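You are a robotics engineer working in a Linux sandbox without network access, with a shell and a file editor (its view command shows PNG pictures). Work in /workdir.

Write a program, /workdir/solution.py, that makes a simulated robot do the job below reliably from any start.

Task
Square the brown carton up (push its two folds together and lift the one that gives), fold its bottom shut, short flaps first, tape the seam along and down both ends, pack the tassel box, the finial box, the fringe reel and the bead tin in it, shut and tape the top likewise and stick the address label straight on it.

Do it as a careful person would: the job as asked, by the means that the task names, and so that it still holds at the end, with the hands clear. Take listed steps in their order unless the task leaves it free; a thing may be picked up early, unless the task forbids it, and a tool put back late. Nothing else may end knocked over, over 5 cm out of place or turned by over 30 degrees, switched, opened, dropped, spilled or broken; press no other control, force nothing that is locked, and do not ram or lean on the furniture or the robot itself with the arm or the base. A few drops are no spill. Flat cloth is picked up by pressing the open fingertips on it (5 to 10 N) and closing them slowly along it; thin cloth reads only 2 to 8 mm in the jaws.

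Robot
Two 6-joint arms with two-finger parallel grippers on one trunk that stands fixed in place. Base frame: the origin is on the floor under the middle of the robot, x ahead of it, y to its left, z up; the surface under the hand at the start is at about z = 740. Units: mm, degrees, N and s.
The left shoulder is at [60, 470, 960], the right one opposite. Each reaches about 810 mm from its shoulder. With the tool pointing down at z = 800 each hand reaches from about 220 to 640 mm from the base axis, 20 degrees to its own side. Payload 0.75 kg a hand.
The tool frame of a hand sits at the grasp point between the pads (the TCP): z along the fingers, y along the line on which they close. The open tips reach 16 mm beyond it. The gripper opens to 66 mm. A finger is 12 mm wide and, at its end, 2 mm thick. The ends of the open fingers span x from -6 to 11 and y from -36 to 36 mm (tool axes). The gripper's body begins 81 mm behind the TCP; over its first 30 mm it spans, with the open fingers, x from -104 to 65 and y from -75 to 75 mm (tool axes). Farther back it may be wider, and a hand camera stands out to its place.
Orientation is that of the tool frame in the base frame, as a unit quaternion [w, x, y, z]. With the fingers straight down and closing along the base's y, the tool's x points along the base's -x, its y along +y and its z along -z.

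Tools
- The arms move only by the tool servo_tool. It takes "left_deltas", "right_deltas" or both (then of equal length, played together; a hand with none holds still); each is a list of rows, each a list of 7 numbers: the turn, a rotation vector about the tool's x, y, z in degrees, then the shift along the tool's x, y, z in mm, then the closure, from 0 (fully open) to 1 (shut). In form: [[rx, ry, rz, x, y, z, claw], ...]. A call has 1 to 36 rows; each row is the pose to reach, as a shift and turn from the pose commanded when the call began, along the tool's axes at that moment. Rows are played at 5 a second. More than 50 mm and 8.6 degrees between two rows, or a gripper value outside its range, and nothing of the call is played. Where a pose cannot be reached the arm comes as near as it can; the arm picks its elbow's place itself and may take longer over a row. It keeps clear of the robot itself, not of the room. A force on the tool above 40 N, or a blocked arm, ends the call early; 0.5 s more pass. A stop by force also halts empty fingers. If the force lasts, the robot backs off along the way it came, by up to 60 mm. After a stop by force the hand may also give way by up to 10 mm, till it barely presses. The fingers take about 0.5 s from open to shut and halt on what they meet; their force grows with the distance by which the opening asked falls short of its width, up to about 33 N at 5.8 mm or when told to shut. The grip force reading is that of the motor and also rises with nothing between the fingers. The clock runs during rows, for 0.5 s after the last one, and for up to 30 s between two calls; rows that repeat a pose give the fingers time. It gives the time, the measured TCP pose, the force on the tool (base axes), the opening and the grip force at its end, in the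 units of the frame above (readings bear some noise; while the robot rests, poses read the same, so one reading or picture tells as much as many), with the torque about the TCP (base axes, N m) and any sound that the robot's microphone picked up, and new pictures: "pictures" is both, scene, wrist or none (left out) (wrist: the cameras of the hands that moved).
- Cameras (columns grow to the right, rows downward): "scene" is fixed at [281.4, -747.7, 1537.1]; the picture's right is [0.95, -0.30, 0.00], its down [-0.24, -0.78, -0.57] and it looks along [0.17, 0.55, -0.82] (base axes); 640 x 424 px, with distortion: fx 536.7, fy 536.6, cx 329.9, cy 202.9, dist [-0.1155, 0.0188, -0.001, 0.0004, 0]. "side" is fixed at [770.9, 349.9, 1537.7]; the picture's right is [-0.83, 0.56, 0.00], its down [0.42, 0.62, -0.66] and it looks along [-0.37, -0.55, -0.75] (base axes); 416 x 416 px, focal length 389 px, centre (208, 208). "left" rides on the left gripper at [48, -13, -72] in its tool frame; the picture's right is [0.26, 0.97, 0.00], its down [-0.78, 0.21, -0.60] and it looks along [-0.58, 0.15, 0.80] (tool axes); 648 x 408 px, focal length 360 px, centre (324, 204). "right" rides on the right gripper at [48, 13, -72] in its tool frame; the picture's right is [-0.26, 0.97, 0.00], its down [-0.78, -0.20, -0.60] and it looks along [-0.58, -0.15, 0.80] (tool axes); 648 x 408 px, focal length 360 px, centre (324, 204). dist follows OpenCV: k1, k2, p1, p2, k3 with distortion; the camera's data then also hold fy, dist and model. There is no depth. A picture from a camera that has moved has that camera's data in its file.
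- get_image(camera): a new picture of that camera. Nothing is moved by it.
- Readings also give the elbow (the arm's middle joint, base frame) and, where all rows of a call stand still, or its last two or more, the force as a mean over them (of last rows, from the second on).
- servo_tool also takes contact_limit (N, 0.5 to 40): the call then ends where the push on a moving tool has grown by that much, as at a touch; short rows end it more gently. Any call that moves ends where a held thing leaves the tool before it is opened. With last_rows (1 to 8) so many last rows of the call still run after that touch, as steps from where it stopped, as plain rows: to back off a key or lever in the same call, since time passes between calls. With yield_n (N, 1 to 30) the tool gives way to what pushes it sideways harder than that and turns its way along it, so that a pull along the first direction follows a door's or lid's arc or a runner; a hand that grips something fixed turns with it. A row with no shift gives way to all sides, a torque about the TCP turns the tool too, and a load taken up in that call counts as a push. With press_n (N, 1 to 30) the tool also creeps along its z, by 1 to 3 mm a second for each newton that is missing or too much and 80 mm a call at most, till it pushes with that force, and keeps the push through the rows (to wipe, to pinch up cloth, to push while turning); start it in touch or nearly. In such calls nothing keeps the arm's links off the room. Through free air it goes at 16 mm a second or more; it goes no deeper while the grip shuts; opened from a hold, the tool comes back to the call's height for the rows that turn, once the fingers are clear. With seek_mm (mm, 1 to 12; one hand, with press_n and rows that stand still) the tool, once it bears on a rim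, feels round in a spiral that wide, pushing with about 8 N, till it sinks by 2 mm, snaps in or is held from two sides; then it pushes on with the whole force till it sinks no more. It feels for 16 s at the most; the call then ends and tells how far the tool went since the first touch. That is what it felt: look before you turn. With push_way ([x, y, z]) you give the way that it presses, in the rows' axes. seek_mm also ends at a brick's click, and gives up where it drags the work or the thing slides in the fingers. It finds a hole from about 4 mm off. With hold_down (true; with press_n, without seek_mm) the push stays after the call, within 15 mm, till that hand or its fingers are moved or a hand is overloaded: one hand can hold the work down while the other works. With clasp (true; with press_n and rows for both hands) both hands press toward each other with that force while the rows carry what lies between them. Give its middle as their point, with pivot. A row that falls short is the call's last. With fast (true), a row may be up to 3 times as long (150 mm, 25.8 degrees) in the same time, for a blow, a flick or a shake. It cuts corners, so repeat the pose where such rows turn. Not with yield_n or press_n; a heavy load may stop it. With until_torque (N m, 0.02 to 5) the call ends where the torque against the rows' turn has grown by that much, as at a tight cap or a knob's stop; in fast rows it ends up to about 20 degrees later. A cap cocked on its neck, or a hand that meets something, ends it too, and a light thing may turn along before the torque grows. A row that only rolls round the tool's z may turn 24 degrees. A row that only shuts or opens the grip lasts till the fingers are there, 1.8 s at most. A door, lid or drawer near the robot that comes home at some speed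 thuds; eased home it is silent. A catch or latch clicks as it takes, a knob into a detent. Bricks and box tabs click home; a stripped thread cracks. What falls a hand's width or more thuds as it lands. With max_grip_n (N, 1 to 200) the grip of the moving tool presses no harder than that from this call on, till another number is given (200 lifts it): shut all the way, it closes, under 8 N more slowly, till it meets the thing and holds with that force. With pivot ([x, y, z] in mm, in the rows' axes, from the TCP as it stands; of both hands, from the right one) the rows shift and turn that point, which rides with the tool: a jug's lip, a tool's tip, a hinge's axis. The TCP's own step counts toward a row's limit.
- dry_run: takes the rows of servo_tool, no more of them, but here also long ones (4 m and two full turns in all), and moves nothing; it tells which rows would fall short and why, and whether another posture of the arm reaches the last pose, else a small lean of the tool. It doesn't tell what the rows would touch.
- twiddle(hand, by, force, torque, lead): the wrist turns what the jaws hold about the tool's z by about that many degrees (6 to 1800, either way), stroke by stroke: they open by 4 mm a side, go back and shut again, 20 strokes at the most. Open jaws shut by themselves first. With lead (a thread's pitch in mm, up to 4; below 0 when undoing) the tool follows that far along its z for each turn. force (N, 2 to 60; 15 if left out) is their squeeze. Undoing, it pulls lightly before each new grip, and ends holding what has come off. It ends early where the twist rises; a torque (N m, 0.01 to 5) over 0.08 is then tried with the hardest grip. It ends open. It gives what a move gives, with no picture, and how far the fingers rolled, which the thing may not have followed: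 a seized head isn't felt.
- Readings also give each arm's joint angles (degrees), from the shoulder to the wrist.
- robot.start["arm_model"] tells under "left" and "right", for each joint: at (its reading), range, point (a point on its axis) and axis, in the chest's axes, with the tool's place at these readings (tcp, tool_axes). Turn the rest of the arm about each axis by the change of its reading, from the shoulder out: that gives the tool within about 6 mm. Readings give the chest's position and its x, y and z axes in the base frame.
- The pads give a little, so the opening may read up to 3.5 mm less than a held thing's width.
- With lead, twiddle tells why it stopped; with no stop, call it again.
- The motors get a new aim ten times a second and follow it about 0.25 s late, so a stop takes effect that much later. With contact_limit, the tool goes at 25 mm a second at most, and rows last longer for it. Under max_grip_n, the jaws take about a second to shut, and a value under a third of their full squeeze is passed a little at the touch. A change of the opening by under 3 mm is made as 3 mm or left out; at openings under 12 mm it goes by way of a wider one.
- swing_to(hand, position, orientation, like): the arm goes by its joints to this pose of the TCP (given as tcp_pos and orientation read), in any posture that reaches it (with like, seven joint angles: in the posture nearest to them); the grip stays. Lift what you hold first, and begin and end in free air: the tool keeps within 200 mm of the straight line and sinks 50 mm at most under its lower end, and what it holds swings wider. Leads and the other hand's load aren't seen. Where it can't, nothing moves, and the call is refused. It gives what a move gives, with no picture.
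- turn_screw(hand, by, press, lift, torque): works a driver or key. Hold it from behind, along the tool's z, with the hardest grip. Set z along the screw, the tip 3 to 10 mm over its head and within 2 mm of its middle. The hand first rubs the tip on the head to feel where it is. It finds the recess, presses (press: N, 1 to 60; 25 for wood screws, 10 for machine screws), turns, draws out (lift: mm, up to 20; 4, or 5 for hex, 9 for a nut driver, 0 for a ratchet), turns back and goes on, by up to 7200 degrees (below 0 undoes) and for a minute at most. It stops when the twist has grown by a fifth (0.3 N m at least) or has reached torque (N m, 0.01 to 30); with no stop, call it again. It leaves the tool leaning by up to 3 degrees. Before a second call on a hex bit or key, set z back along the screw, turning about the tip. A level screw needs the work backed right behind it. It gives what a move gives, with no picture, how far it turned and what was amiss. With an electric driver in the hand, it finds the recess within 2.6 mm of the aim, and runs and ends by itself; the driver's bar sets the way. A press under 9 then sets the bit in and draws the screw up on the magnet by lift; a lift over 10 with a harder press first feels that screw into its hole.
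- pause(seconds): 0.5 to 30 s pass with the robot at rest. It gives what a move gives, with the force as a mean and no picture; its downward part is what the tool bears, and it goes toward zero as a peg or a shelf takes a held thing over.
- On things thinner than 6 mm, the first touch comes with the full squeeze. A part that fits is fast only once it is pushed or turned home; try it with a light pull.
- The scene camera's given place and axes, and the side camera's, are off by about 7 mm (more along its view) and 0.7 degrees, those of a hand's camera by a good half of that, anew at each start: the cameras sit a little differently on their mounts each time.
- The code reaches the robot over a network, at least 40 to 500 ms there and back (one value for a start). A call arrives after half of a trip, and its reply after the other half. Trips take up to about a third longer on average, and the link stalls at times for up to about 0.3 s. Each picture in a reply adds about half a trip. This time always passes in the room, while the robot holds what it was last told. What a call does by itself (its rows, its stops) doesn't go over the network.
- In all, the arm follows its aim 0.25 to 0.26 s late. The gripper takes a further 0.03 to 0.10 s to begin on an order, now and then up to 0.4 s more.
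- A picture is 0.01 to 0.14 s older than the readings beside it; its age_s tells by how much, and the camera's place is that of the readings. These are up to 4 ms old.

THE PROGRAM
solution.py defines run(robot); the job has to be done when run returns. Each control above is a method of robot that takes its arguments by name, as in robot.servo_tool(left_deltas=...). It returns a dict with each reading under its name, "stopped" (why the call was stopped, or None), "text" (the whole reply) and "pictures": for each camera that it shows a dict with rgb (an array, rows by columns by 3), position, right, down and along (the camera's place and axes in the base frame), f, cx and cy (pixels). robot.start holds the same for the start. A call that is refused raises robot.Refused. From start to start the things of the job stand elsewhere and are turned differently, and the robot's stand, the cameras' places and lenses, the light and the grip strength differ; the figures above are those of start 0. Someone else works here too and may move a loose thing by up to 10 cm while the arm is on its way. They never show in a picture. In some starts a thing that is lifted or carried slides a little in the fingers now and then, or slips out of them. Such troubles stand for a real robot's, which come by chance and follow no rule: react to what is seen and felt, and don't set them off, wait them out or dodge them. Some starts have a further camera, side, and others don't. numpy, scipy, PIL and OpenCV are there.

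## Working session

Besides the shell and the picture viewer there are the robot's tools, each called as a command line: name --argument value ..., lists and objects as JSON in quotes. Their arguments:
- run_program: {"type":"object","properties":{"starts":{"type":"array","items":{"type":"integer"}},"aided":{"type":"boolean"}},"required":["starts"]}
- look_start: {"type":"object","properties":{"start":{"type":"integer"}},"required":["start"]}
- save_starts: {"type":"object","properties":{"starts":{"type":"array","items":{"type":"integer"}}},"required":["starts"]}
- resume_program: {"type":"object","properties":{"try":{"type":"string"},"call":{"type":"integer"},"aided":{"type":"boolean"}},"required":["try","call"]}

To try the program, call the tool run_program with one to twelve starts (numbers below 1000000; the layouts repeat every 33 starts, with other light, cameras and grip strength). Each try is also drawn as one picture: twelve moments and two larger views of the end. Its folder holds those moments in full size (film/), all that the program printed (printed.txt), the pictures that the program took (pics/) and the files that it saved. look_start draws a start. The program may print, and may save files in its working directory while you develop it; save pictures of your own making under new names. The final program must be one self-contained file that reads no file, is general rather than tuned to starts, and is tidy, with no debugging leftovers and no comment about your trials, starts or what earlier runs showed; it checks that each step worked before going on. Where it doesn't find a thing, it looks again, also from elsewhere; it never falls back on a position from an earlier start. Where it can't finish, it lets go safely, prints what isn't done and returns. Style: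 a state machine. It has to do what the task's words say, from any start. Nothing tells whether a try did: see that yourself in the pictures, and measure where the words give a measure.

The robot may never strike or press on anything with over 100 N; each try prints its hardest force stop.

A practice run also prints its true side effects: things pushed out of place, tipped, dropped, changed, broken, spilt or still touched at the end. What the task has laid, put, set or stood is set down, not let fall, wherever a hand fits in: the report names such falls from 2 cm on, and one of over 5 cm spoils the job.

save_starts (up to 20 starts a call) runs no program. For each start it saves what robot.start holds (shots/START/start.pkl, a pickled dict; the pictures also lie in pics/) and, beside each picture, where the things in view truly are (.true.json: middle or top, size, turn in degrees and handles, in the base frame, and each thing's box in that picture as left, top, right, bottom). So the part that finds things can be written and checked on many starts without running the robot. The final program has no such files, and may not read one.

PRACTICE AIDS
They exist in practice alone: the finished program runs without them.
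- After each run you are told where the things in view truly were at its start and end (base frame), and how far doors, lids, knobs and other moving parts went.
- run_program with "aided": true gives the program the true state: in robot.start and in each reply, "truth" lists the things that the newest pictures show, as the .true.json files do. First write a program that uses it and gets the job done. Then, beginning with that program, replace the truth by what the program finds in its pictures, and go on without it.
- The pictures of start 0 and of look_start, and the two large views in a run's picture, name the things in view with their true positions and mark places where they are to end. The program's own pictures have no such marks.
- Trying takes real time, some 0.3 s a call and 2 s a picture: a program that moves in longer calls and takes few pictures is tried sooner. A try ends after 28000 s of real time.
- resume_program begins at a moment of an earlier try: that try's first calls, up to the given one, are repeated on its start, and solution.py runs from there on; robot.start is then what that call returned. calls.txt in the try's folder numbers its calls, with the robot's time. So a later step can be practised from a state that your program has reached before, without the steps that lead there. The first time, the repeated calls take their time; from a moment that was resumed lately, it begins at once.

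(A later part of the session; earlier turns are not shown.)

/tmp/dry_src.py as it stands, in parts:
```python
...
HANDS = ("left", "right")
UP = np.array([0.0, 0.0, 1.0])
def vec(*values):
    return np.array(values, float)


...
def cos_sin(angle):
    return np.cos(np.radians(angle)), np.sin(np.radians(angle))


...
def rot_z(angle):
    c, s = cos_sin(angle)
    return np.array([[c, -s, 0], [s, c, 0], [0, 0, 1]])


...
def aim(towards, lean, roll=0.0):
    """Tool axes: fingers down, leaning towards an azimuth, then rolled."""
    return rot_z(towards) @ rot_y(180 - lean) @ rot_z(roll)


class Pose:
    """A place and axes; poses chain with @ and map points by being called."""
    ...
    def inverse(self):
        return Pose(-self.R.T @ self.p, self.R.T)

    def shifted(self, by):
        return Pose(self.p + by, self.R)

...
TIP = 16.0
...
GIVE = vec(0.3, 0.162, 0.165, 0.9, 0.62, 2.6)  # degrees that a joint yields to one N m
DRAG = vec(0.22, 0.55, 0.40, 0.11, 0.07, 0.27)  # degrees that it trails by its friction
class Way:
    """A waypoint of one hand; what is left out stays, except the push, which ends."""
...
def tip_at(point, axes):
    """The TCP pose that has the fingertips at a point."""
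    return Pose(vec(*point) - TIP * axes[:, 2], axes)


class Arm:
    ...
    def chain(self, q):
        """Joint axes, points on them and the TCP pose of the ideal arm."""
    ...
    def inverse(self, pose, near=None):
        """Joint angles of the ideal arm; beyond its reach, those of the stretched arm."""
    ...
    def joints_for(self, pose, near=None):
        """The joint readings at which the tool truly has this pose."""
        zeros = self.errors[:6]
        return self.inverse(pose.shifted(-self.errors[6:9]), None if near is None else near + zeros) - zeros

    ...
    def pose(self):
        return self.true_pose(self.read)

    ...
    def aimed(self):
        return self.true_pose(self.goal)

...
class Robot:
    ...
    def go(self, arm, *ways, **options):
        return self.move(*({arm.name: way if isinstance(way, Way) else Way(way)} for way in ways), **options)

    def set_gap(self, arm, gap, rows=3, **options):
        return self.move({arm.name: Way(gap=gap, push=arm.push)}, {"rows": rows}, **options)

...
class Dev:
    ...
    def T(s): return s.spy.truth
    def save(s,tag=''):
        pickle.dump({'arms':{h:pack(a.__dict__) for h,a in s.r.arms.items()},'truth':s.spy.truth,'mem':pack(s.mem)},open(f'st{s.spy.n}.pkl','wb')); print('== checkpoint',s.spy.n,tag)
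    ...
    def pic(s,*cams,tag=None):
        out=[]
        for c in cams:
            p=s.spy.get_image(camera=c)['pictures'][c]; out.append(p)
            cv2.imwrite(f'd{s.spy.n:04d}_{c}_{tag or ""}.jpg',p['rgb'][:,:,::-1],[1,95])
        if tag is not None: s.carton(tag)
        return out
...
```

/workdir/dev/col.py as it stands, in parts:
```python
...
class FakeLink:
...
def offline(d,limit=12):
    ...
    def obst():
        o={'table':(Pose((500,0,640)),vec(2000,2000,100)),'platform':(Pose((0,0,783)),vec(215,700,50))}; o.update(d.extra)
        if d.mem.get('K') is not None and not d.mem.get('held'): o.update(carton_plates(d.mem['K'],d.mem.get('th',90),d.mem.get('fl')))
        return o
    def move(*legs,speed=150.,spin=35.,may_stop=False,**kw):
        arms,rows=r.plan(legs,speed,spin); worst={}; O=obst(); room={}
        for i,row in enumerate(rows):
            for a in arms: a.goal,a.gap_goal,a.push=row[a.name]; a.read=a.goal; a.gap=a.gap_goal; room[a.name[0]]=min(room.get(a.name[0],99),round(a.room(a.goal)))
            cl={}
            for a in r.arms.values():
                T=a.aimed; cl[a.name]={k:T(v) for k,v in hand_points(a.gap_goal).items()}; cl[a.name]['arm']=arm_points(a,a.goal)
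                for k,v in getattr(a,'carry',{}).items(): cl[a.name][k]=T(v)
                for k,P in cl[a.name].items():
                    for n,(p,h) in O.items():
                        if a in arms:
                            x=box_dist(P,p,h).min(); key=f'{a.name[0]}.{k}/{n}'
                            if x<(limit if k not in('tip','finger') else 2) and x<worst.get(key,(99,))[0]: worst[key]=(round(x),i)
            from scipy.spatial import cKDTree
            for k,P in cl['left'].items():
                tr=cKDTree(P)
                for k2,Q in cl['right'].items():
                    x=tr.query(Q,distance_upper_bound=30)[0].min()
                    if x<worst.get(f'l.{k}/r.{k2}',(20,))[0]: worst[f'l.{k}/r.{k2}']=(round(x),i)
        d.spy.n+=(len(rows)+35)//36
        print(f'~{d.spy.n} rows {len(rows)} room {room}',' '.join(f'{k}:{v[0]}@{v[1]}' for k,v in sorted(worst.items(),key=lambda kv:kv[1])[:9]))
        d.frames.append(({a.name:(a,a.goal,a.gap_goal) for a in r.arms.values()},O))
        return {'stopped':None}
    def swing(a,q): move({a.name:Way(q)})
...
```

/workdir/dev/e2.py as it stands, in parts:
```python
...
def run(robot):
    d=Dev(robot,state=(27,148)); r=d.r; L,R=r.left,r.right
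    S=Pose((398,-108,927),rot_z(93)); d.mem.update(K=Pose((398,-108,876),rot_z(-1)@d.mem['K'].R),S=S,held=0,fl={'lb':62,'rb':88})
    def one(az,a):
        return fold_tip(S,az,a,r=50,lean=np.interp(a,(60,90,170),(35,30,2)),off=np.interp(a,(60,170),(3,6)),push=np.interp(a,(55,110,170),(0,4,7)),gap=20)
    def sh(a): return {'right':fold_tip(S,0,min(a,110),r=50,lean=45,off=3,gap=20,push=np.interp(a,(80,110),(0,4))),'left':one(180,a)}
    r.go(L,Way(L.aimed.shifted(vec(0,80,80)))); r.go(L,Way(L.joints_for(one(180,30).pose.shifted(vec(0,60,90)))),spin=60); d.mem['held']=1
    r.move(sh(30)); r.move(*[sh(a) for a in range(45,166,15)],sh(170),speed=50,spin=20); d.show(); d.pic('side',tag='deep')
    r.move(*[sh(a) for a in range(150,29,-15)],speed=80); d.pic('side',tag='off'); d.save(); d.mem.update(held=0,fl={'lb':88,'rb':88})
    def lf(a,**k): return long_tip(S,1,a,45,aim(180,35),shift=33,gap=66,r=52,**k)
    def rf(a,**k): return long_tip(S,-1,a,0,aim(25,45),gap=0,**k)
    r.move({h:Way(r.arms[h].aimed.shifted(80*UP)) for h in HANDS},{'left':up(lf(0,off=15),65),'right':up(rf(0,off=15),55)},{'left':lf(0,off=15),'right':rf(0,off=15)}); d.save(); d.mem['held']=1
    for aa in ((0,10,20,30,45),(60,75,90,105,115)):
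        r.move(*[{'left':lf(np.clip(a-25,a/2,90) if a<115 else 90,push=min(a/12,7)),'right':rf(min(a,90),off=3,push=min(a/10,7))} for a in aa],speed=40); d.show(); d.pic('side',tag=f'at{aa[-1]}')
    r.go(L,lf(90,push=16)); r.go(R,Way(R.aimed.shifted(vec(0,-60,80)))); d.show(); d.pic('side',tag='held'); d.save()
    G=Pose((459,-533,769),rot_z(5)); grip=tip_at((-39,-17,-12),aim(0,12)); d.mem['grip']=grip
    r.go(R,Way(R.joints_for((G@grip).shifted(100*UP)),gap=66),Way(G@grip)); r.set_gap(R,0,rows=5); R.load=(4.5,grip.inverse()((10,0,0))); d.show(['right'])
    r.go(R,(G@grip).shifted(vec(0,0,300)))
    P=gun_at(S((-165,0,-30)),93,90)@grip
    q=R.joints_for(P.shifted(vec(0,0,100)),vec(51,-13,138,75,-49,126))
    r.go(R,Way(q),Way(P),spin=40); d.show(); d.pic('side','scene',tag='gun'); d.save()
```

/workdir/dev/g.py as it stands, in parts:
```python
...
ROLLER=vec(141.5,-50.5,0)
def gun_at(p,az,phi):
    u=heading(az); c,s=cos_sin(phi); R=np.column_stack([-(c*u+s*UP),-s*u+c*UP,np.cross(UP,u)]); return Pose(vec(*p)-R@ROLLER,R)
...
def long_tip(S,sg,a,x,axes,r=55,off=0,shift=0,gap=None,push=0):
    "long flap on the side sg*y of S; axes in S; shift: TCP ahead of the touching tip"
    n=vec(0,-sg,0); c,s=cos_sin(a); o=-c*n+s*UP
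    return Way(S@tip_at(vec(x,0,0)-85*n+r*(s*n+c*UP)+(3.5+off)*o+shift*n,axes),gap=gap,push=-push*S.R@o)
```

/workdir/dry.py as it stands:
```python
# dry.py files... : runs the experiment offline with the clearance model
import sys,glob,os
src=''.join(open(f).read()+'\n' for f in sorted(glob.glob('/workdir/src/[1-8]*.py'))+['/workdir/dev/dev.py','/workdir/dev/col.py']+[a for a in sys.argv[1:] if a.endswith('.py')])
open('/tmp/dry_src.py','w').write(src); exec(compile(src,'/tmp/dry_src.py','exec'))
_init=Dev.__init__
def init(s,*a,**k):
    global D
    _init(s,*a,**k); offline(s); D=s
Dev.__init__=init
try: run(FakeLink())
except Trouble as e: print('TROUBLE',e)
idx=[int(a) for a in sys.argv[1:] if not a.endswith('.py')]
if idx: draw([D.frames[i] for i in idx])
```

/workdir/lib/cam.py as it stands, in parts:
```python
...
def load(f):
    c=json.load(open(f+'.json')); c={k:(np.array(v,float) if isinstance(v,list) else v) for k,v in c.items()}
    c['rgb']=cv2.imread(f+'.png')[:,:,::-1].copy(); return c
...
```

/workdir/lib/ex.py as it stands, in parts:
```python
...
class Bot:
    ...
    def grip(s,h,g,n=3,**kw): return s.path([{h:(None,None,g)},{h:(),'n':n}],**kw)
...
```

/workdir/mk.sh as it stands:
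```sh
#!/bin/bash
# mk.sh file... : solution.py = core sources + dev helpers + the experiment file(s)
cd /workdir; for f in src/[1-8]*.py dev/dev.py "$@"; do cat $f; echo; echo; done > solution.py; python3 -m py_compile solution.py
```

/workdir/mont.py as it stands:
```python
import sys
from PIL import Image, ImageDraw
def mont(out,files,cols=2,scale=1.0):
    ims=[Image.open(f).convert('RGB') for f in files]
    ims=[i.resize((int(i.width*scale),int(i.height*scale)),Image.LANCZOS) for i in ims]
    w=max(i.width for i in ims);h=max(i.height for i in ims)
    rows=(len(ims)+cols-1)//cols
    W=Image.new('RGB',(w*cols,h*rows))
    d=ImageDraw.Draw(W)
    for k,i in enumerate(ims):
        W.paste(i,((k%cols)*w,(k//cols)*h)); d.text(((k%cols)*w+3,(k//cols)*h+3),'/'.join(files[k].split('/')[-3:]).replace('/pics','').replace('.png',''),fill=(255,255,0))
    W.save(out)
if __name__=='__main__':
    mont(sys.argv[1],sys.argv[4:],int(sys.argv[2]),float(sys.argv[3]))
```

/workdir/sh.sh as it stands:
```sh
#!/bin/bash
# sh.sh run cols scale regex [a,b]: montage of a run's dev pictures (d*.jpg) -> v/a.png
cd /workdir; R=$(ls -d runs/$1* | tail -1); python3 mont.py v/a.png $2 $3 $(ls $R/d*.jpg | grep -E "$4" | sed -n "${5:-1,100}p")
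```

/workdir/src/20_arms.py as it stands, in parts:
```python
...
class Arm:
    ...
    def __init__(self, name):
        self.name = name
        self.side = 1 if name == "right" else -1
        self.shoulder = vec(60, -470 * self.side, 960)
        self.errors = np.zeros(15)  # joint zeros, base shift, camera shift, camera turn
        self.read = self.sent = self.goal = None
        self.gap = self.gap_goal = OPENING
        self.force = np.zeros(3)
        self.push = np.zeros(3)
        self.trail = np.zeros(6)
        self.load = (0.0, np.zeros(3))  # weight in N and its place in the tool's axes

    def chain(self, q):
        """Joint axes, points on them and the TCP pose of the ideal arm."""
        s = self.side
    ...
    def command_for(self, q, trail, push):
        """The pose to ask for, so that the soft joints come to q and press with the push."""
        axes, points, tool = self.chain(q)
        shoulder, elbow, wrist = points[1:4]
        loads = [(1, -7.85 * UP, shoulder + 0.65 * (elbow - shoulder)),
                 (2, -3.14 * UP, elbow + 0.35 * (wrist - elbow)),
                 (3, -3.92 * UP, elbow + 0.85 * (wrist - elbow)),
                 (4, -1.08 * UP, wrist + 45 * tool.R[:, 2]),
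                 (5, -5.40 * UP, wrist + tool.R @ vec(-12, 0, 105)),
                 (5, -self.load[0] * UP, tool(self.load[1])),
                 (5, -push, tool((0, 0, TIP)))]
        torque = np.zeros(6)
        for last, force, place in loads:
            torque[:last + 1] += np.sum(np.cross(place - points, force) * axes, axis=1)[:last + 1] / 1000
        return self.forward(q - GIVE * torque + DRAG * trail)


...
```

View /workdir/v/a.png

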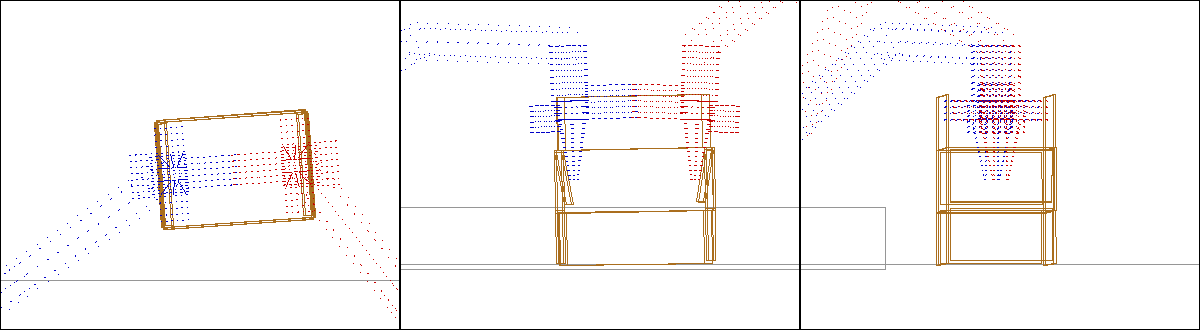

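```bash
cd /workdir && sed -i 's/r.go(L,Way(L.joints_for(one(180,30).pose.shifted(vec(0,60,90)))),spin=60)/r.swing(L,L.joints_for(one(180,30).pose.shifted(vec(0,80,120))))/; s/Way(P),spin=40/Way(P)/' dev/e2.py; python3 - <<'EOF'
s=open('/workdir/dev/col.py').read()
s=s.replace("worst={}; O=obst(); room={}","worst={}; O=obst(); room={}; assert spin<=39 and speed<=220")
open('/workdir/dev/col.py','w').write(s)
EOF
./mk.sh dev/g.py dev/e2.py
```

```text
(no output)
```

resume_program --try "027_start18" --call 148 --aided true

```text
start 18: the program ran to its end; ended at 349 s after 21 calls; force stops 0; side effects: order front bottom is still touched; order gun is still touched; order back bottom is still touched; picture: runs/029_start18/film.png
truly, at the start (base frame, mm): brown carton middle [435.0, -115.0, 742.0], turned -90.0 degrees; tassel box middle [305.0, 103.0, 755.0], turned 164.0 degrees; brown carton inside top [390.0, -115.0, 828.0], turned -90.0 degrees; finial box middle [437.0, 223.0, 757.0], turned -154.0 degrees; fringe reel middle [431.0, 52.0, 759.0], turned 13.0 degrees; bead tin middle [343.0, 252.0, 757.0], turned -142.0 degrees; address label middle [540.0, 130.0, 815.0], turned -90.0 degrees; brown carton front bottom flap middle [341.0, -115.0, 742.0], turned to 0.0 degrees (shut 90.0, open 0.0); brown carton left wall middle [435.0, -80.0, 749.0], turned to 2.0 degrees (shut 90.0, open 0.0); brown carton left bottom flap middle [345.0, -80.0, 749.0], turned to 0.0 degrees (shut 90.0, open 0.0); brown carton back wall middle [435.0, -285.0, 752.0], turned to 178.0 degrees (shut 90.0, open 0.0); brown carton back bottom flap middle [341.0, -285.0, 752.0], turned to 0.0 degrees (shut 90.0, open 0.0); brown carton left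 top flap middle [525.0, -80.0, 749.0], turned to 0.0 degrees (shut 90.0, open 0.0); brown carton front top flap middle [529.0, -115.0, 742.0], turned to 0.0 degrees (shut 90.0, open 0.0); brown carton back top flap middle [529.0, -285.0, 752.0], turned to 0.0 degrees (shut 90.0, open 0.0); label feeder middle [566.0, 130.0, 777.0], turned -90.0 degrees
truly, at the end (base frame, mm): brown carton middle [320.0, -107.0, 875.0], turned -92.0 degrees; tassel box middle [300.0, 361.0, 755.0], turned -180.0 degrees; brown carton inside top [407.0, -110.0, 919.0], turned -92.0 degrees; finial box middle [437.0, 223.0, 757.0], turned -154.0 degrees; fringe reel middle [416.0, 369.0, 759.0], turned 60.0 degrees; bead tin middle [343.0, 252.0, 757.0], turned -142.0 degrees; address label middle [540.0, 130.0, 815.0], turned -90.0 degrees; brown carton front bottom flap middle [355.0, -108.0, 950.0], turned to 55.3 degrees (shut 90.0, open 0.0); brown carton left bottom flap middle [409.0, -31.0, 922.0], turned to 88.8 degrees (shut 90.0, open 0.0); red tape gun middle [405.0, -323.0, 1035.0], turned 148.0 degrees; brown carton back bottom flap middle [453.0, -111.0, 939.0], turned to 71.8 degrees (shut 90.0, open 0.0); brown carton left wall middle [411.0, 12.0, 875.0], turned to 90.1 degrees (shut 90.0, open 0.0); brown carton right bottom flap middle [404.0, -189.0, 923.0], turned to 88.6 degrees (shut 90.0, open 0.0); brown carton back wall middle [493.0, -112.0, 875.0], turned to 89.9 degrees (shut 90.0, open 0.0); brown carton right wall middle [403.0, -232.0, 875.0], turned to 90.1 degrees (shut 90.0, open 0.0); brown carton front top flap middle [311.0, -107.0, 782.0], turned to -11.6 degrees (shut 90.0, open 0.0)
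truly, parts that move: brown carton front bottom flap turns from 90 (shut) to 0 (open) degrees: 0 at the start, -1.5 to 55.3 on the way, 55.3 at the end; brown carton left wall turns from 90 (shut) to 0 (open) degrees: 2 at the start, 2 to 90.9 on the way, 90.1 at the end; brown carton left bottom flap turns from 90 (shut) to 0 (open) degrees: 0 at the start, 0 to 159.8 on the way, 88.8 at the end; brown carton back wall turns from 90 (shut) to 0 (open) degrees: 178 at the start, 89.1 to 178 on the way, 89.9 at the end; brown carton back bottom flap turns from 90 (shut) to 0 (open) degrees: 0 at the start, -1.4 to 72.1 on the way, 71.8 at the end; brown carton left top flap turns from 90 (shut) to 0 (open) degrees: 0 at the start, 0 to 0 on the way, -0 at the end; brown carton front top flap turns from 90 (shut) to 0 (open) degrees: 0 at the start, -11.6 to 1.6 on the way, -11.6 at the end; brown carton back top flap turns from 90 (shut) to 0 (open) degrees: 0 at the start, 0 to 8.6 on the way, 8.6 at the end
[152]  l tip [393.7  -4.9 876.8] err [0.9 1.2 1.4] [ 0.2 -0.3 -0.2] F [-9.4 11.7 -1.9] gap 18.7 j [ 54  52  38   2  89 -34]
[152]  r tip [ 402.3 -179.9  909.1] err [ 0.6 -1.2 -2.9] [-0.4  0.3 -0.1] F [2.4 1.  4.5] gap 20.5 j [  22   14  112   56   51 -105]
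[153] deep F [313.0, -102.0, 876.0] -86.0 90 in [400.0, -96.0, 921.0] -86.0 bb=-1 bw=91 fb=-1 lb=160 lt=-0 lw=89 rb=125 rt=0 rw=89
[155] off F [313.0, -101.0, 876.0] -86.0 90 in [400.0, -96.0, 921.0] -86.0 bb=-1 bw=92 fb=-1 lb=84 lt=-0 lw=88 rb=88 rt=0 rw=88
== checkpoint 155 
== checkpoint 156 
[157]  l tip [343.  -73.1 978.3] err [-17.   -8.1   1.9] [-0.   0.6 -1.8] F [-15.3  12.9   0.1] gap 66.0 j [ 55  31  64  24  57 -42]
[157]  r tip [ 462.8 -115.9  976.3] err [ 13.6 -10.9   5.8] [ 0.8 -0.9 -2.1] F [18.4  3.9  6.4] gap 0.0 j [ 26  33  68  45  81 -98]
[158] at45 F [299.0, -105.0, 876.0] -92.0 90 in [386.0, -108.0, 921.0] -92.0 bb=17 bt=1 bw=89 fb=11 ft=2 lb=85 lw=91 rb=88 rw=91
[159]  l tip [366.9 -78.6 953.2] err [-28.2 -15.2  22.4] [-1.5  1.3 -1.6] F [-10.8   5.8  22.2] gap 64.2 j [ 53  36  62  28  56 -46]
[159]  r tip [ 450.8 -117.7  948.3] err [ 21.7 -11.8  14.8] [ 1.3 -2.7 -3. ] F [11.9 -0.1 13.1] gap 0.0 j [  26   30   77   46   74 -104]
[160] at115 F [311.0, -107.0, 876.0] -91.0 90 in [398.0, -109.0, 921.0] -91.0 bb=68 bt=8 bw=90 fb=48 ft=-6 lb=88 lw=90 rb=88 rw=90
[162]  l tip [372.7 -78.9 946.3] err [-22.6 -15.4  15.5] [-1.7  0.2 -2. ] F [-6.8 -0.5 21.2] gap 65.3 j [ 53  36  62  28  54 -48]
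[162]  r tip [ 427.2 -165.8 1011.7] err [-0.8  0.6 -1.8] [-0.2  0.3 -0.2] F [-0.6  1.2 -5.3] gap 0.0 j [  22   22   78   44   86 -100]
[163] held F [319.0, -107.0, 875.0] -92.0 90 in [406.0, -110.0, 920.0] -92.0 bb=72 bw=90 fb=54 ft=-11 lb=89 lt=-0 lw=90 rb=89 rw=90
== checkpoint 163 
[165]  r tip [ 420.7 -553.1  756. ] err [-0.9  0.3 -1. ] [0.  0.1 0.1] F [-2.6 -0.2  2.4] gap 21.8 j [-15  21 127  11  20 -30]
[167]  l tip [373.7 -78.8 946. ] err [-21.6 -15.3  15.2] [-1.8  0.3 -1.9] F [-6.8 -1.2 20.1] gap 65.1 j [ 53  36  62  28  54 -48]
[167]  r tip [ 420.6 -304.2 1076.9] err [ 0.2  1.4 -0.5] [-0.3  0.4  0.2] F [1.  0.3 1.2] gap 21.8 j [ 48 -22 139  78 -46 118]
[169] gun F [320.0, -107.0, 875.0] -92.0 90 in [407.0, -110.0, 919.0] -92.0 bb=72 bw=90 fb=55 ft=-12 lb=89 lw=90 rb=89 rw=90
== checkpoint 169
```

```bash
cd /workdir && ./sh.sh 029 4 0.75 'side'
```

```text
(no output)
```

View /workdir/v/a.png

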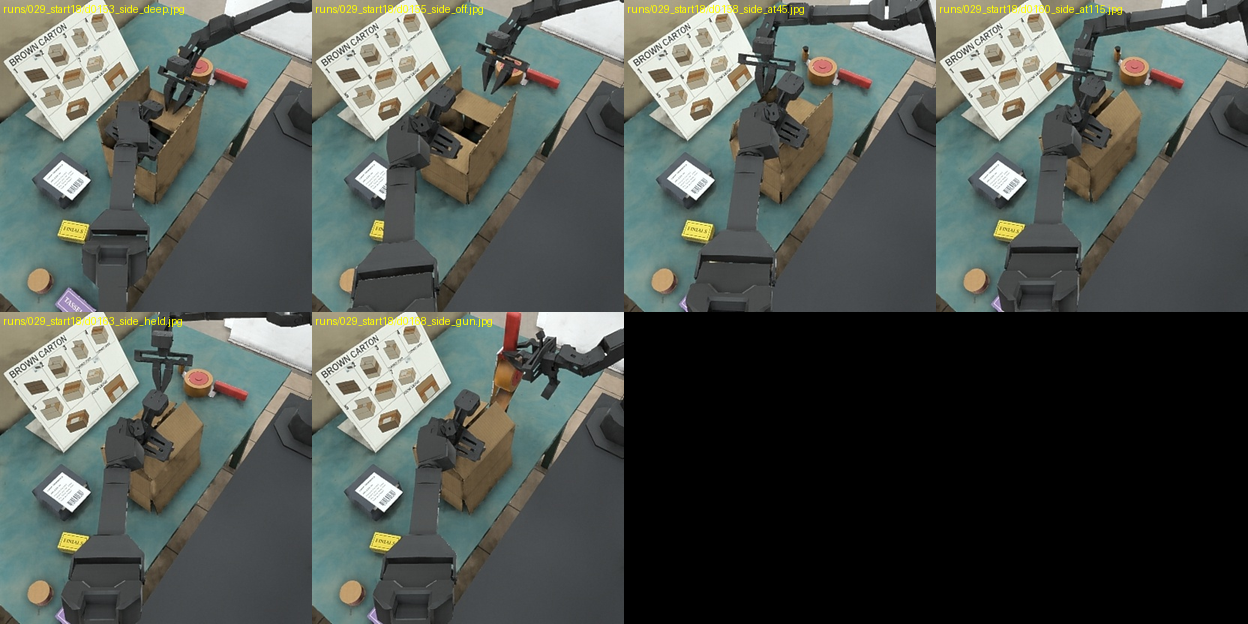

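```bash
cd /workdir
cat >> dev/g.py <<'EOF'
def up(w,z): return Way(w.pose.shifted(z*UP),gap=w.gap)
def felt(a):
    "force that the tip exerts, from the joints' deflection"
    ax,pts,tool=a.chain(a.goal); J=np.cross(ax,tool((0,0,TIP))-pts)/1000; w=1/DRAG
    return a.push+np.linalg.lstsq((J*GIVE[:,None])*w[:,None],(a.goal-a.read)*w,rcond=None)[0]
def frc(d,tag=''): print(f'[{d.spy.n}] {tag}',*[f'{h[0]} err {a.pose((0,0,TIP))-a.aimed((0,0,TIP))} felt {felt(a)}' for h,a in d.r.arms.items()])
EOF
cat > dev/e2.py <<'EOF'
def run(robot):
    d=Dev(robot,state=(29,155)); r=d.r; L,R=r.left,r.right
    S=Pose((400,-96,927),rot_z(94)); d.mem.update(K=Pose((400,-96,876),rot_z(1)@d.mem['K'].R),S=S,held=0,fl={'lb':88,'rb':88})
    def lf(a,**k): return long_tip(S,1,a,0,aim(205,55),gap=0,r=65,**k)
    def rf(a,**k): return long_tip(S,-1,a,0,aim(25,55),gap=0,r=65,**k)
    r.move({h:Way(r.arms[h].aimed.shifted(80*UP)) for h in HANDS},{'left':up(lf(0,off=25),55),'right':up(rf(0,off=25),55)},{'left':lf(0,off=15),'right':rf(0,off=15)}); d.mem['held']=1
    for aa in ((0,10,20,30),(45,60),(75,90)):
        r.move(*[{'left':lf(a,off=4,push=min(a*.45,9)),'right':rf(a,off=4,push=min(a*.45,9))} for a in aa],speed=40); frc(d); d.pic('side',tag=f'at{aa[-1]}')
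    d.save()
    def st(h,gap,push=0): return Way(S@tip_at((50,0,h+7),aim(180,40)),gap=gap,push=-push*UP)
    r.go(L,lf(70,off=4,push=5),lf(45,off=4),lf(30,off=4),st(70,66),speed=80); d.pic('side',tag='free'); d.save()
    r.go(L,st(45,66),st(20,50,5),st(0,34,10),speed=50); frc(d); d.pic('side',tag='both')
    r.move({'left':st(0,34,22),'right':rf(90,off=4),'rows':4}); r.go(R,Way(R.aimed.shifted(vec(0,-60,80)))); frc(d); d.pic('side',tag='held'); d.save()
    G=Pose((459,-533,769),rot_z(5)); grip=tip_at((-39,-17,-12),aim(0,12)); d.mem['grip']=grip
    r.go(R,Way(R.joints_for((G@grip).shifted(100*UP)),gap=66),Way(G@grip)); r.set_gap(R,0,rows=5); R.load=(4.5,grip.inverse()((10,0,0)))
    r.go(R,(G@grip).shifted(vec(0,0,300)))
    P=gun_at(S((-165,0,-30)),93,90)@grip
    q=R.joints_for(P.shifted(vec(0,0,100)),vec(51,-13,138,75,-49,126))
    r.go(R,Way(q),Way(P)); d.pic('side','scene',tag='gun'); d.save()
EOF
python3 dry.py dev/g.py dev/e2.py | grep '~'; ./mk.sh dev/g.py dev/e2.py
```

```text
~156 rows 11 room {'l': 45, 'r': 0} 
~157 rows 8 room {'l': 46, 'r': 22} 
~158 rows 6 room {'l': 43, 'r': 33} 
~159 rows 6 room {'l': 39, 'r': 36} 
~160 rows 12 room {'l': 40} 
~161 rows 8 room {'l': 38} 
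~162 rows 4 room {'l': 38, 'r': 36} 
~163 rows 4 room {'r': 39} 
~164 rows 24 room {'r': 41} 
~165 rows 6 room {'r': 49} 
~166 rows 10 room {'r': 49} 
~167 rows 34 room {'r': 41} 
```

resume_program --try "029_start18" --call 155 --aided true

```text
start 18: the program ran to its end; ended at 357 s after 20 calls; force stops 0; side effects: order back bottom is still touched; order front bottom is still touched; order gun is still touched; picture: runs/030_start18/film.png
truly, at the start (base frame, mm): brown carton middle [435.0, -115.0, 742.0], turned -90.0 degrees; tassel box middle [305.0, 103.0, 755.0], turned 164.0 degrees; brown carton inside top [390.0, -115.0, 828.0], turned -90.0 degrees; finial box middle [437.0, 223.0, 757.0], turned -154.0 degrees; fringe reel middle [431.0, 52.0, 759.0], turned 13.0 degrees; bead tin middle [343.0, 252.0, 757.0], turned -142.0 degrees; address label middle [540.0, 130.0, 815.0], turned -90.0 degrees; brown carton front bottom flap middle [341.0, -115.0, 742.0], turned to 0.0 degrees (shut 90.0, open 0.0); brown carton left wall middle [435.0, -80.0, 749.0], turned to 2.0 degrees (shut 90.0, open 0.0); brown carton left bottom flap middle [345.0, -80.0, 749.0], turned to 0.0 degrees (shut 90.0, open 0.0); brown carton back wall middle [435.0, -285.0, 752.0], turned to 178.0 degrees (shut 90.0, open 0.0); brown carton back bottom flap middle [341.0, -285.0, 752.0], turned to 0.0 degrees (shut 90.0, open 0.0); brown carton left top flap middle [525.0, -80.0, 749.0], turned to 0.0 degrees (shut 90.0, open 0.0); brown carton front top flap middle [529.0, -115.0, 742.0], turned to 0.0 degrees (shut 90.0, open 0.0); brown carton back top flap middle [529.0, -285.0, 752.0], turned to 0.0 degrees (shut 90.0, open 0.0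); label feeder middle [566.0, 130.0, 777.0], turned -90.0 degrees
truly, at the end (base frame, mm): brown carton middle [311.0, -108.0, 876.0], turned -87.0 degrees; tassel box middle [300.0, 361.0, 755.0], turned -180.0 degrees; brown carton inside top [398.0, -104.0, 921.0], turned -87.0 degrees; finial box middle [437.0, 223.0, 757.0], turned -154.0 degrees; fringe reel middle [416.0, 369.0, 759.0], turned 60.0 degrees; bead tin middle [343.0, 252.0, 757.0], turned -142.0 degrees; address label middle [540.0, 130.0, 815.0], turned -90.0 degrees; brown carton left bottom flap middle [394.0, -26.0, 923.0], turned to 90.0 degrees (shut 90.0, open 0.0); red tape gun middle [412.0, -311.0, 1032.0], turned 31.0 degrees; brown carton front bottom flap middle [354.0, -106.0, 927.0], turned to 90.3 degrees (shut 90.0, open 0.0); brown carton back bottom flap middle [441.0, -103.0, 927.0], turned to 90.3 degrees (shut 90.0, open 0.0); brown carton left wall middle [393.0, 17.0, 876.0], turned to 89.6 degrees (shut 90.0, open 0.0); brown carton back wall middle [485.0, -101.0, 876.0], turned to 90.4 degrees (shut 90.0, open 0.0); brown carton right bottom flap middle [401.0, -183.0, 923.0], turned to 90.0 degrees (shut 90.0, open 0.0); brown carton left top flap middle [393.0, 17.0, 786.0], turned to -0.0 degrees (shut 90.0, open 0.0); brown carton back top flap middle [483.0, -101.0, 783.0], turned to 2.4 degrees (shut 90.0, open 0.0)
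truly, parts that move: brown carton front bottom flap turns from 90 (shut) to 0 (open) degrees: 0 at the start, -1.5 to 90.3 on the way, 90.3 at the end; brown carton left wall turns from 90 (shut) to 0 (open) degrees: 2 at the start, 2 to 89.7 on the way, 89.6 at the end; brown carton left bottom flap turns from 90 (shut) to 0 (open) degrees: 0 at the start, 0 to 159.8 on the way, 90 at the end; brown carton back wall turns from 90 (shut) to 0 (open) degrees: 178 at the start, 90.3 to 178 on the way, 90.4 at the end; brown carton back bottom flap turns from 90 (shut) to 0 (open) degrees: 0 at the start, -1.4 to 90.3 on the way, 90.3 at the end; brown carton left top flap turns from 90 (shut) to 0 (open) degrees: 0 at the start, 0 to 0 on the way, -0 at the end; brown carton front top flap turns from 90 (shut) to 0 (open) degrees: 0 at the start, 0 to 1.3 on the way, 0.3 at the end; brown carton back top flap turns from 90 (shut) to 0 (open) degrees: 0 at the start, 0 to 2.7 on the way, 2.4 at the end
[157]  l err [-17.8  -8.4   2.1] felt [ 18.6  -7.4 -10.2] r err [ 6.2 -6.2 -1.2] felt [-9.9  4.8 -9.3]
[158] at30 F [307.0, -107.0, 876.0] -87.0 90 in [394.0, -103.0, 921.0] -87.0 bb=19 bt=0 bw=91 fb=16 ft=1 lb=85 lt=-0 lw=89 rb=88 rt=0 rw=89
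[159]  l err [-14.4  -8.8   2.1] felt [ 7.8  4.  -8.3] r err [ 5.3 -5.6 -0.2] felt [ -4.3   7.2 -12.6]
[160] at60 F [307.0, -109.0, 876.0] -87.0 90 in [394.0, -105.0, 921.0] -87.0 bb=57 bt=0 bw=90 fb=55 ft=1 lb=88 lw=90 rb=88 rw=90
[161]  l err [-0.  -1.7  2.1] felt [ 1.8 -3.2 -9.8] r err [ 2.  -0.5  1.4] felt [ -1.5   0.1 -10.1]
[162] at90 F [307.0, -109.0, 876.0] -87.0 90 in [394.0, -105.0, 921.0] -87.0 bb=90 bt=0 bw=90 fb=90 ft=1 lb=90 lw=90 rb=90 rw=90
== checkpoint 162 
[164] free F [309.0, -108.0, 876.0] -87.0 90 in [396.0, -104.0, 921.0] -87.0 bb=90 bt=1 bw=90 fb=47 ft=0 lb=90 lw=90 rb=90 rw=90
== checkpoint 164 
[165]  l err [2.9 0.8 1.7] felt [  1.3  -4.5 -13.1] r err [1.  0.4 1.5] felt [ -1.4  -0.8 -10.7]
[166] both F [310.0, -108.0, 876.0] -87.0 90 in [397.0, -104.0, 921.0] -87.0 bb=90 bt=2 bw=90 fb=90 lb=90 lt=-0 lw=90 rb=90 rw=90
[168]  l err [1.1 0.4 1.2] felt [  2.6  -5.  -26.8] r err [ 1.   1.1 -2.4] felt [-1.2 -1.4 -0.9]
[169] held F [311.0, -108.0, 876.0] -87.0 90 in [398.0, -104.0, 921.0] -87.0 bb=90 bt=2 bw=90 fb=90 lb=90 lt=-0 lw=90 rb=90 rw=90
== checkpoint 169 
[175] gun F [311.0, -108.0, 876.0] -87.0 90 in [398.0, -104.0, 921.0] -87.0 bb=90 bt=2 bw=90 fb=90 lb=90 lt=-0 lw=90 rb=90
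== checkpoint 175
```

```bash
cd /workdir && ./sh.sh 030 4 0.75 'side'
```

```text
(no output)
```

View /workdir/v/a.png

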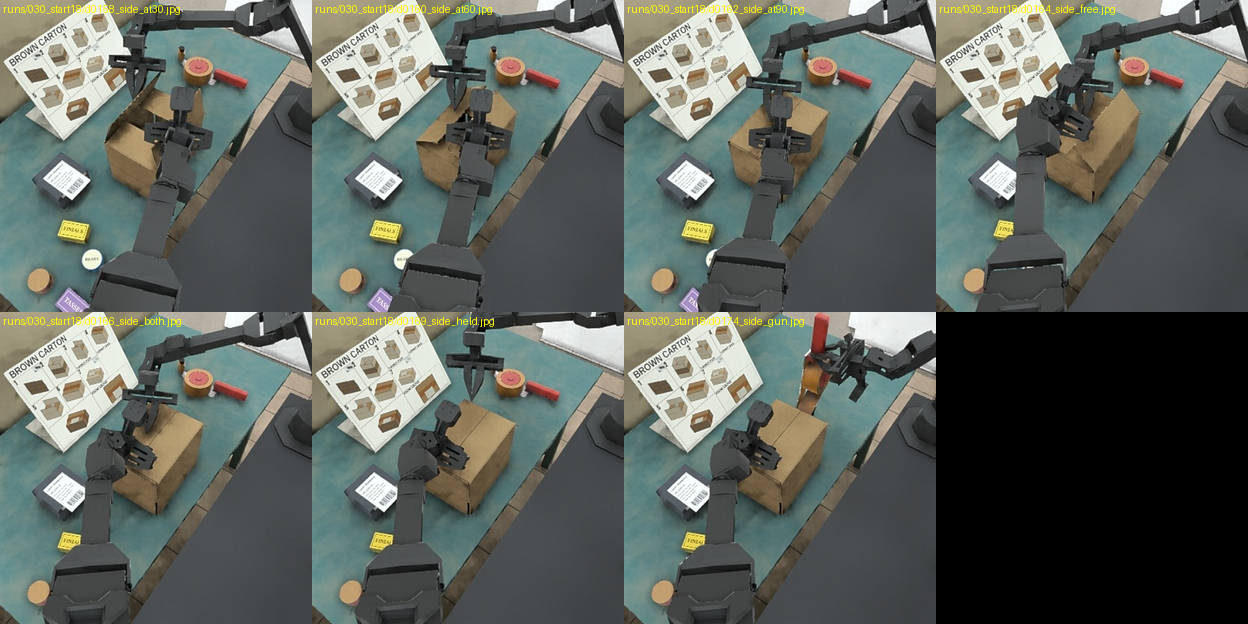

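```bash
cd /workdir
python3 - <<'EOF'
s=open('/workdir/src/20_arms.py').read()
s=s.replace("(5, -push, tool((0, 0, TIP)))]","(5, -push, tool(self.point))]")
s=s.replace("""in the tool's axes

""","""in the tool's axes
        self.point = vec(0, 0, TIP)  # where the hand, or what it holds, pushes

""",1)
open('/workdir/src/20_arms.py','w').write(s)
EOF
cat >> dev/g.py <<'EOF'
def gun_true(d):
    g=d.T['red tape gun']; return vec(*g['centre']),vec(*g['handles'][0])
def gun_report(d,tag,cams=('scene',)):
    R=d.r.right; d.pic(*cams,tag=tag); G=R.pose@d.mem['grip'].inverse(); A=R.aimed@d.mem['grip'].inverse(); S=d.mem['S']; c,h=gun_true(d)
    print('     roller',S.inverse()(G(ROLLER)),'aim',S.inverse()(A(ROLLER)),'slip',G.inverse()(c),G.inverse()(h)-vec(-94,-17,0),'F',R.force,'gap',R.gap,[ (n,t.get('centre'),t.get('size')) for n,t in d.T.items() if 'tape' in n and 'gun' not in n])
EOF
cat > dev/e2.py <<'EOF'
def run(robot):
    d=Dev(robot,state=(30,175)); r=d.r; L,R=r.left,r.right; grip=d.mem['grip']; R.point=grip.inverse()(ROLLER)
    S=d.mem['S']=Pose((398,-104.5,929),rot_z(93))
    def w(x,z,phi,n=0,f=0): return Way(gun_at(S((x,0,z+5)),93,phi)@grip,push=-f*S.R@vec(-cos_sin(n)[0],0,cos_sin(n)[1]))
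    r.go(R,w(-150,-60,90),w(-136,-60,90),w(-135,-60,90,0,3),speed=30); gun_report(d,'touch'); d.save()
    r.go(R,w(-135,-30,90,0,3),w(-135,-5,90,0,3),speed=30); gun_report(d,'up'); d.save()
    r.go(R,w(-132,8,90,45,3),w(-123,12,90,90,5),w(-90,12,90,90,5),speed=30); gun_report(d,'over'); d.save()
    r.go(R,w(-40,12,90,90,5),speed=30); gun_report(d,'along',('scene','side')); d.save()
EOF
python3 dry.py dev/g.py dev/e2.py 2>&1| grep '~'; ./mk.sh dev/g.py dev/e2.py
```

```text
~176 rows 9 room {'r': 38} 
~177 rows 10 room {'r': 41} 
~178 rows 11 room {'r': 48} 
~179 rows 9 room {'r': 44} 
```

resume_program --try "030_start18" --call 175 --aided true

```text
start 18: the program ran to its end; ended at 368 s after 9 calls; force stops 0; side effects: order back bottom is still touched; order front bottom is still touched; order gun is still touched; picture: runs/031_start18/film.png
truly, at the start (base frame, mm): brown carton middle [435.0, -115.0, 742.0], turned -90.0 degrees; tassel box middle [305.0, 103.0, 755.0], turned 164.0 degrees; brown carton inside top [390.0, -115.0, 828.0], turned -90.0 degrees; finial box middle [437.0, 223.0, 757.0], turned -154.0 degrees; fringe reel middle [431.0, 52.0, 759.0], turned 13.0 degrees; bead tin middle [343.0, 252.0, 757.0], turned -142.0 degrees; address label middle [540.0, 130.0, 815.0], turned -90.0 degrees; brown carton front bottom flap middle [341.0, -115.0, 742.0], turned to 0.0 degrees (shut 90.0, open 0.0); brown carton left wall middle [435.0, -80.0, 749.0], turned to 2.0 degrees (shut 90.0, open 0.0); brown carton left bottom flap middle [345.0, -80.0, 749.0], turned to 0.0 degrees (shut 90.0, open 0.0); brown carton back wall middle [435.0, -285.0, 752.0], turned to 178.0 degrees (shut 90.0, open 0.0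); brown carton back bottom flap middle [341.0, -285.0, 752.0], turned to 0.0 degrees (shut 90.0, open 0.0); brown carton left top flap middle [525.0, -80.0, 749.0], turned to 0.0 degrees (shut 90.0, open 0.0); brown carton front top flap middle [529.0, -115.0, 742.0], turned to 0.0 degrees (shut 90.0, open 0.0); brown carton back top flap middle [529.0, -285.0, 752.0], turned to 0.0 degrees (shut 90.0, open 0.0); label feeder middle [566.0, 130.0, 777.0], turned -90.0 degrees
truly, at the end (base frame, mm): brown carton middle [311.0, -108.0, 876.0], turned -87.0 degrees; tassel box middle [300.0, 361.0, 755.0], turned -180.0 degrees; brown carton inside top [398.0, -104.0, 921.0], turned -87.0 degrees; finial box middle [437.0, 223.0, 757.0], turned -154.0 degrees; fringe reel middle [416.0, 369.0, 759.0], turned 60.0 degrees; bead tin middle [343.0, 252.0, 757.0], turned -142.0 degrees; address label middle [540.0, 130.0, 815.0], turned -90.0 degrees; brown carton left bottom flap middle [394.0, -26.0, 923.0], turned to 90.0 degrees (shut 90.0, open 0.0); red tape gun middle [410.0, -228.0, 1085.0], turned -89.0 degrees; brown carton front bottom flap middle [354.0, -106.0, 927.0], turned to 90.3 degrees (shut 90.0, open 0.0); brown carton back bottom flap middle [441.0, -103.0, 927.0], turned to 90.3 degrees (shut 90.0, open 0.0); brown carton left wall middle [392.0, 17.0, 876.0], turned to 89.6 degrees (shut 90.0, open 0.0); brown carton back wall middle [485.0, -101.0, 876.0], turned to 90.4 degrees (shut 90.0, open 0.0); brown carton right bottom flap middle [401.0, -183.0, 923.0], turned to 90.1 degrees (shut 90.0, open 0.0); brown carton left top flap middle [392.0, 17.0, 786.0], turned to -0.0 degrees (shut 90.0, open 0.0); brown carton back top flap middle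 [483.0, -101.0, 783.0], turned to 2.4 degrees (shut 90.0, open 0.0)
truly, parts that move: brown carton front bottom flap turns from 90 (shut) to 0 (open) degrees: 0 at the start, -1.4 to 90.3 on the way, 90.3 at the end; brown carton left wall turns from 90 (shut) to 0 (open) degrees: 2 at the start, 2 to 89.7 on the way, 89.6 at the end; brown carton left bottom flap turns from 90 (shut) to 0 (open) degrees: 0 at the start, 0 to 90 on the way, 90 at the end; brown carton back wall turns from 90 (shut) to 0 (open) degrees: 178 at the start, 90.3 to 178 on the way, 90.4 at the end; brown carton back bottom flap turns from 90 (shut) to 0 (open) degrees: 0 at the start, -1.4 to 90.3 on the way, 90.3 at the end; brown carton left top flap turns from 90 (shut) to 0 (open) degrees: 0 at the start, 0 to 0 on the way, -0 at the end; brown carton front top flap turns from 90 (shut) to 0 (open) degrees: 0 at the start, 0 to 1.3 on the way, 0.3 at the end; brown carton back top flap turns from 90 (shut) to 0 (open) degrees: 0 at the start, 0 to 2.7 on the way, 2.4 at the end
[177] touch F [311.0, -108.0, 876.0] -87.0 90 in [398.0, -104.0, 921.0] -87.0 bb=90 bt=2 bw=90 fb=90 lb=90 lt=-0 lw=90 rb=90 rw=90
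     roller [-137.6    0.2  -59.6] aim [-135.    0.  -55.] slip [ 4.4 -0.1  3. ] [5.3 0.7 4.5] F [-3.8 -9.2 -3.9] gap 21.8 []
== checkpoint 177 
[179] up F [311.0, -108.0, 876.0] -87.0 90 in [398.0, -104.0, 921.0] -87.0 bb=90 bt=2 bw=90 fb=90 lb=90 lt=-0 lw=90 rb=90
     roller [-135.3   -0.1   -3.8] aim [-135.    0.    0.] slip [5.6 0.8 2.6] [5.6 0.6 4.6] F [ -0.2  -1.4 -11.8] gap 21.8 []
== checkpoint 179 
   ! 180 servo_tool ['heard: rip']
[181] over F [311.0, -108.0, 876.0] -87.0 90 in [398.0, -104.0, 921.0] -87.0 bb=90 bt=2 bw=90 fb=90 lb=90 lt=-0 lw=90 rb=90
     roller [-109.5   -8.5   12.7] aim [-90.   0.  17.] slip [3.5 5.1 3.7] [ 6.3 -2.9  3.9] F [ -2.2 -13.5  -2.5] gap 22.7 []
== checkpoint 181 
[184] along F [311.0, -108.0, 876.0] -87.0 90 in [398.0, -104.0, 921.0] -87.0 bb=90 bt=2 bw=90 fb=90 lb=90 lt=-0 lw=90 rb=90
     roller [-68.2 -12.   11.2] aim [-40.   0.  17.] slip [ 0.6 14.6  3.3] [  9.6 -12.    4.5] F [ -2.1 -16.1  -3.5] gap 26.4 []
== checkpoint 184
```

```bash
cd /workdir && ./sh.sh 031 2 1 'scene'
```

```text
(no output)
```

View /workdir/v/a.png

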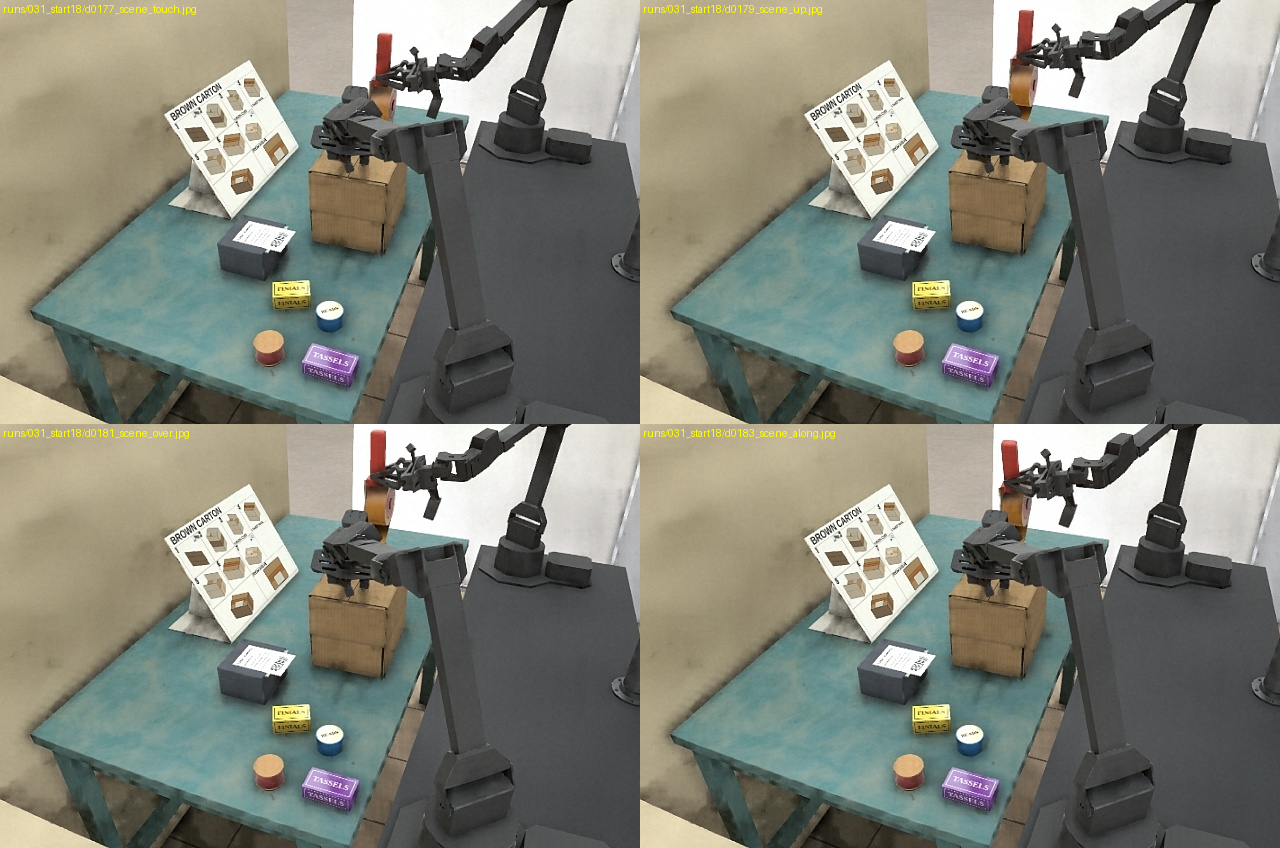

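```bash
cd /workdir && python3 -c "
import cv2,glob
a=cv2.imread(glob.glob('runs/031*/d*side*')[0]); a=cv2.resize(a[10:250,130:370],None,fx=3,fy=3,interpolation=cv2.INTER_CUBIC); cv2.imwrite('v/a.png',a)"; python3 - <<'EOF'
import json
for s in range(23):
    import glob
    j=json.load(open(f'/workdir/shots/{s}/pics/000_scene.json')); p=j.get('position')
    sd=glob.glob(f'/workdir/shots/{s}/pics/000_side.json')
    print(s,[round(x) for x in p],round(j['f']),[round(x) for x in json.load(open(sd[0]))['position']] if sd else '-',end=' | ')
EOF
```

```text
0 [281, -748, 1537] 537 [771, 350, 1538] | 1 [233, -696, 1462] 454 [603, 443, 1608] | 2 [586, -810, 1487] 384 [-284, -1251, 1941] | 3 [-80, -788, 1908] 537 [618, 287, 1629] | 4 [35, -1091, 1763] 537 [621, 467, 1532] | 5 [355, -792, 1477] 460 [858, 655, 1805] | 6 [105, 871, 1605] 537 [-112, 1584, 2109] | 7 [673, 426, 1663] 482 [304, -694, 1663] | 8 [148, -783, 1450] 525 [-77, -1345, 1893] | 9 [51, -1170, 1713] 537 [-881, -1599, 2034] | 10 [21, -1116, 2141] 537 [850, 310, 1581] | 11 [210, -874, 1413] 477 [-192, 822, 2119] | 12 [73, -798, 1466] 481 [-224, 499, 1806] | 13 [-14, -741, 1348] 537 [228, 675, 1348] | 14 [191, -819, 1520] 471 [762, 312, 1520] | 15 [214, -852, 1447] 537 [-481, -1284, 1725] | 16 [66, -1064, 1689] 537 [158, 368, 1654] | 17 [207, 670, 1352] 457 [70, -695, 1353] | 18 [75, 952, 1504] 537 [74, 333, 1611] | 19 [-66, 293, 1630] 395 [-453, 617, 2187] | 20 [723, 495, 1535] 486 [239, -650, 1535] | 21 [238, -535, 1673] 482 [12, -1105, 2136] | 22 [335, -853, 1488] 443 [656, 526, 1488] | 
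```

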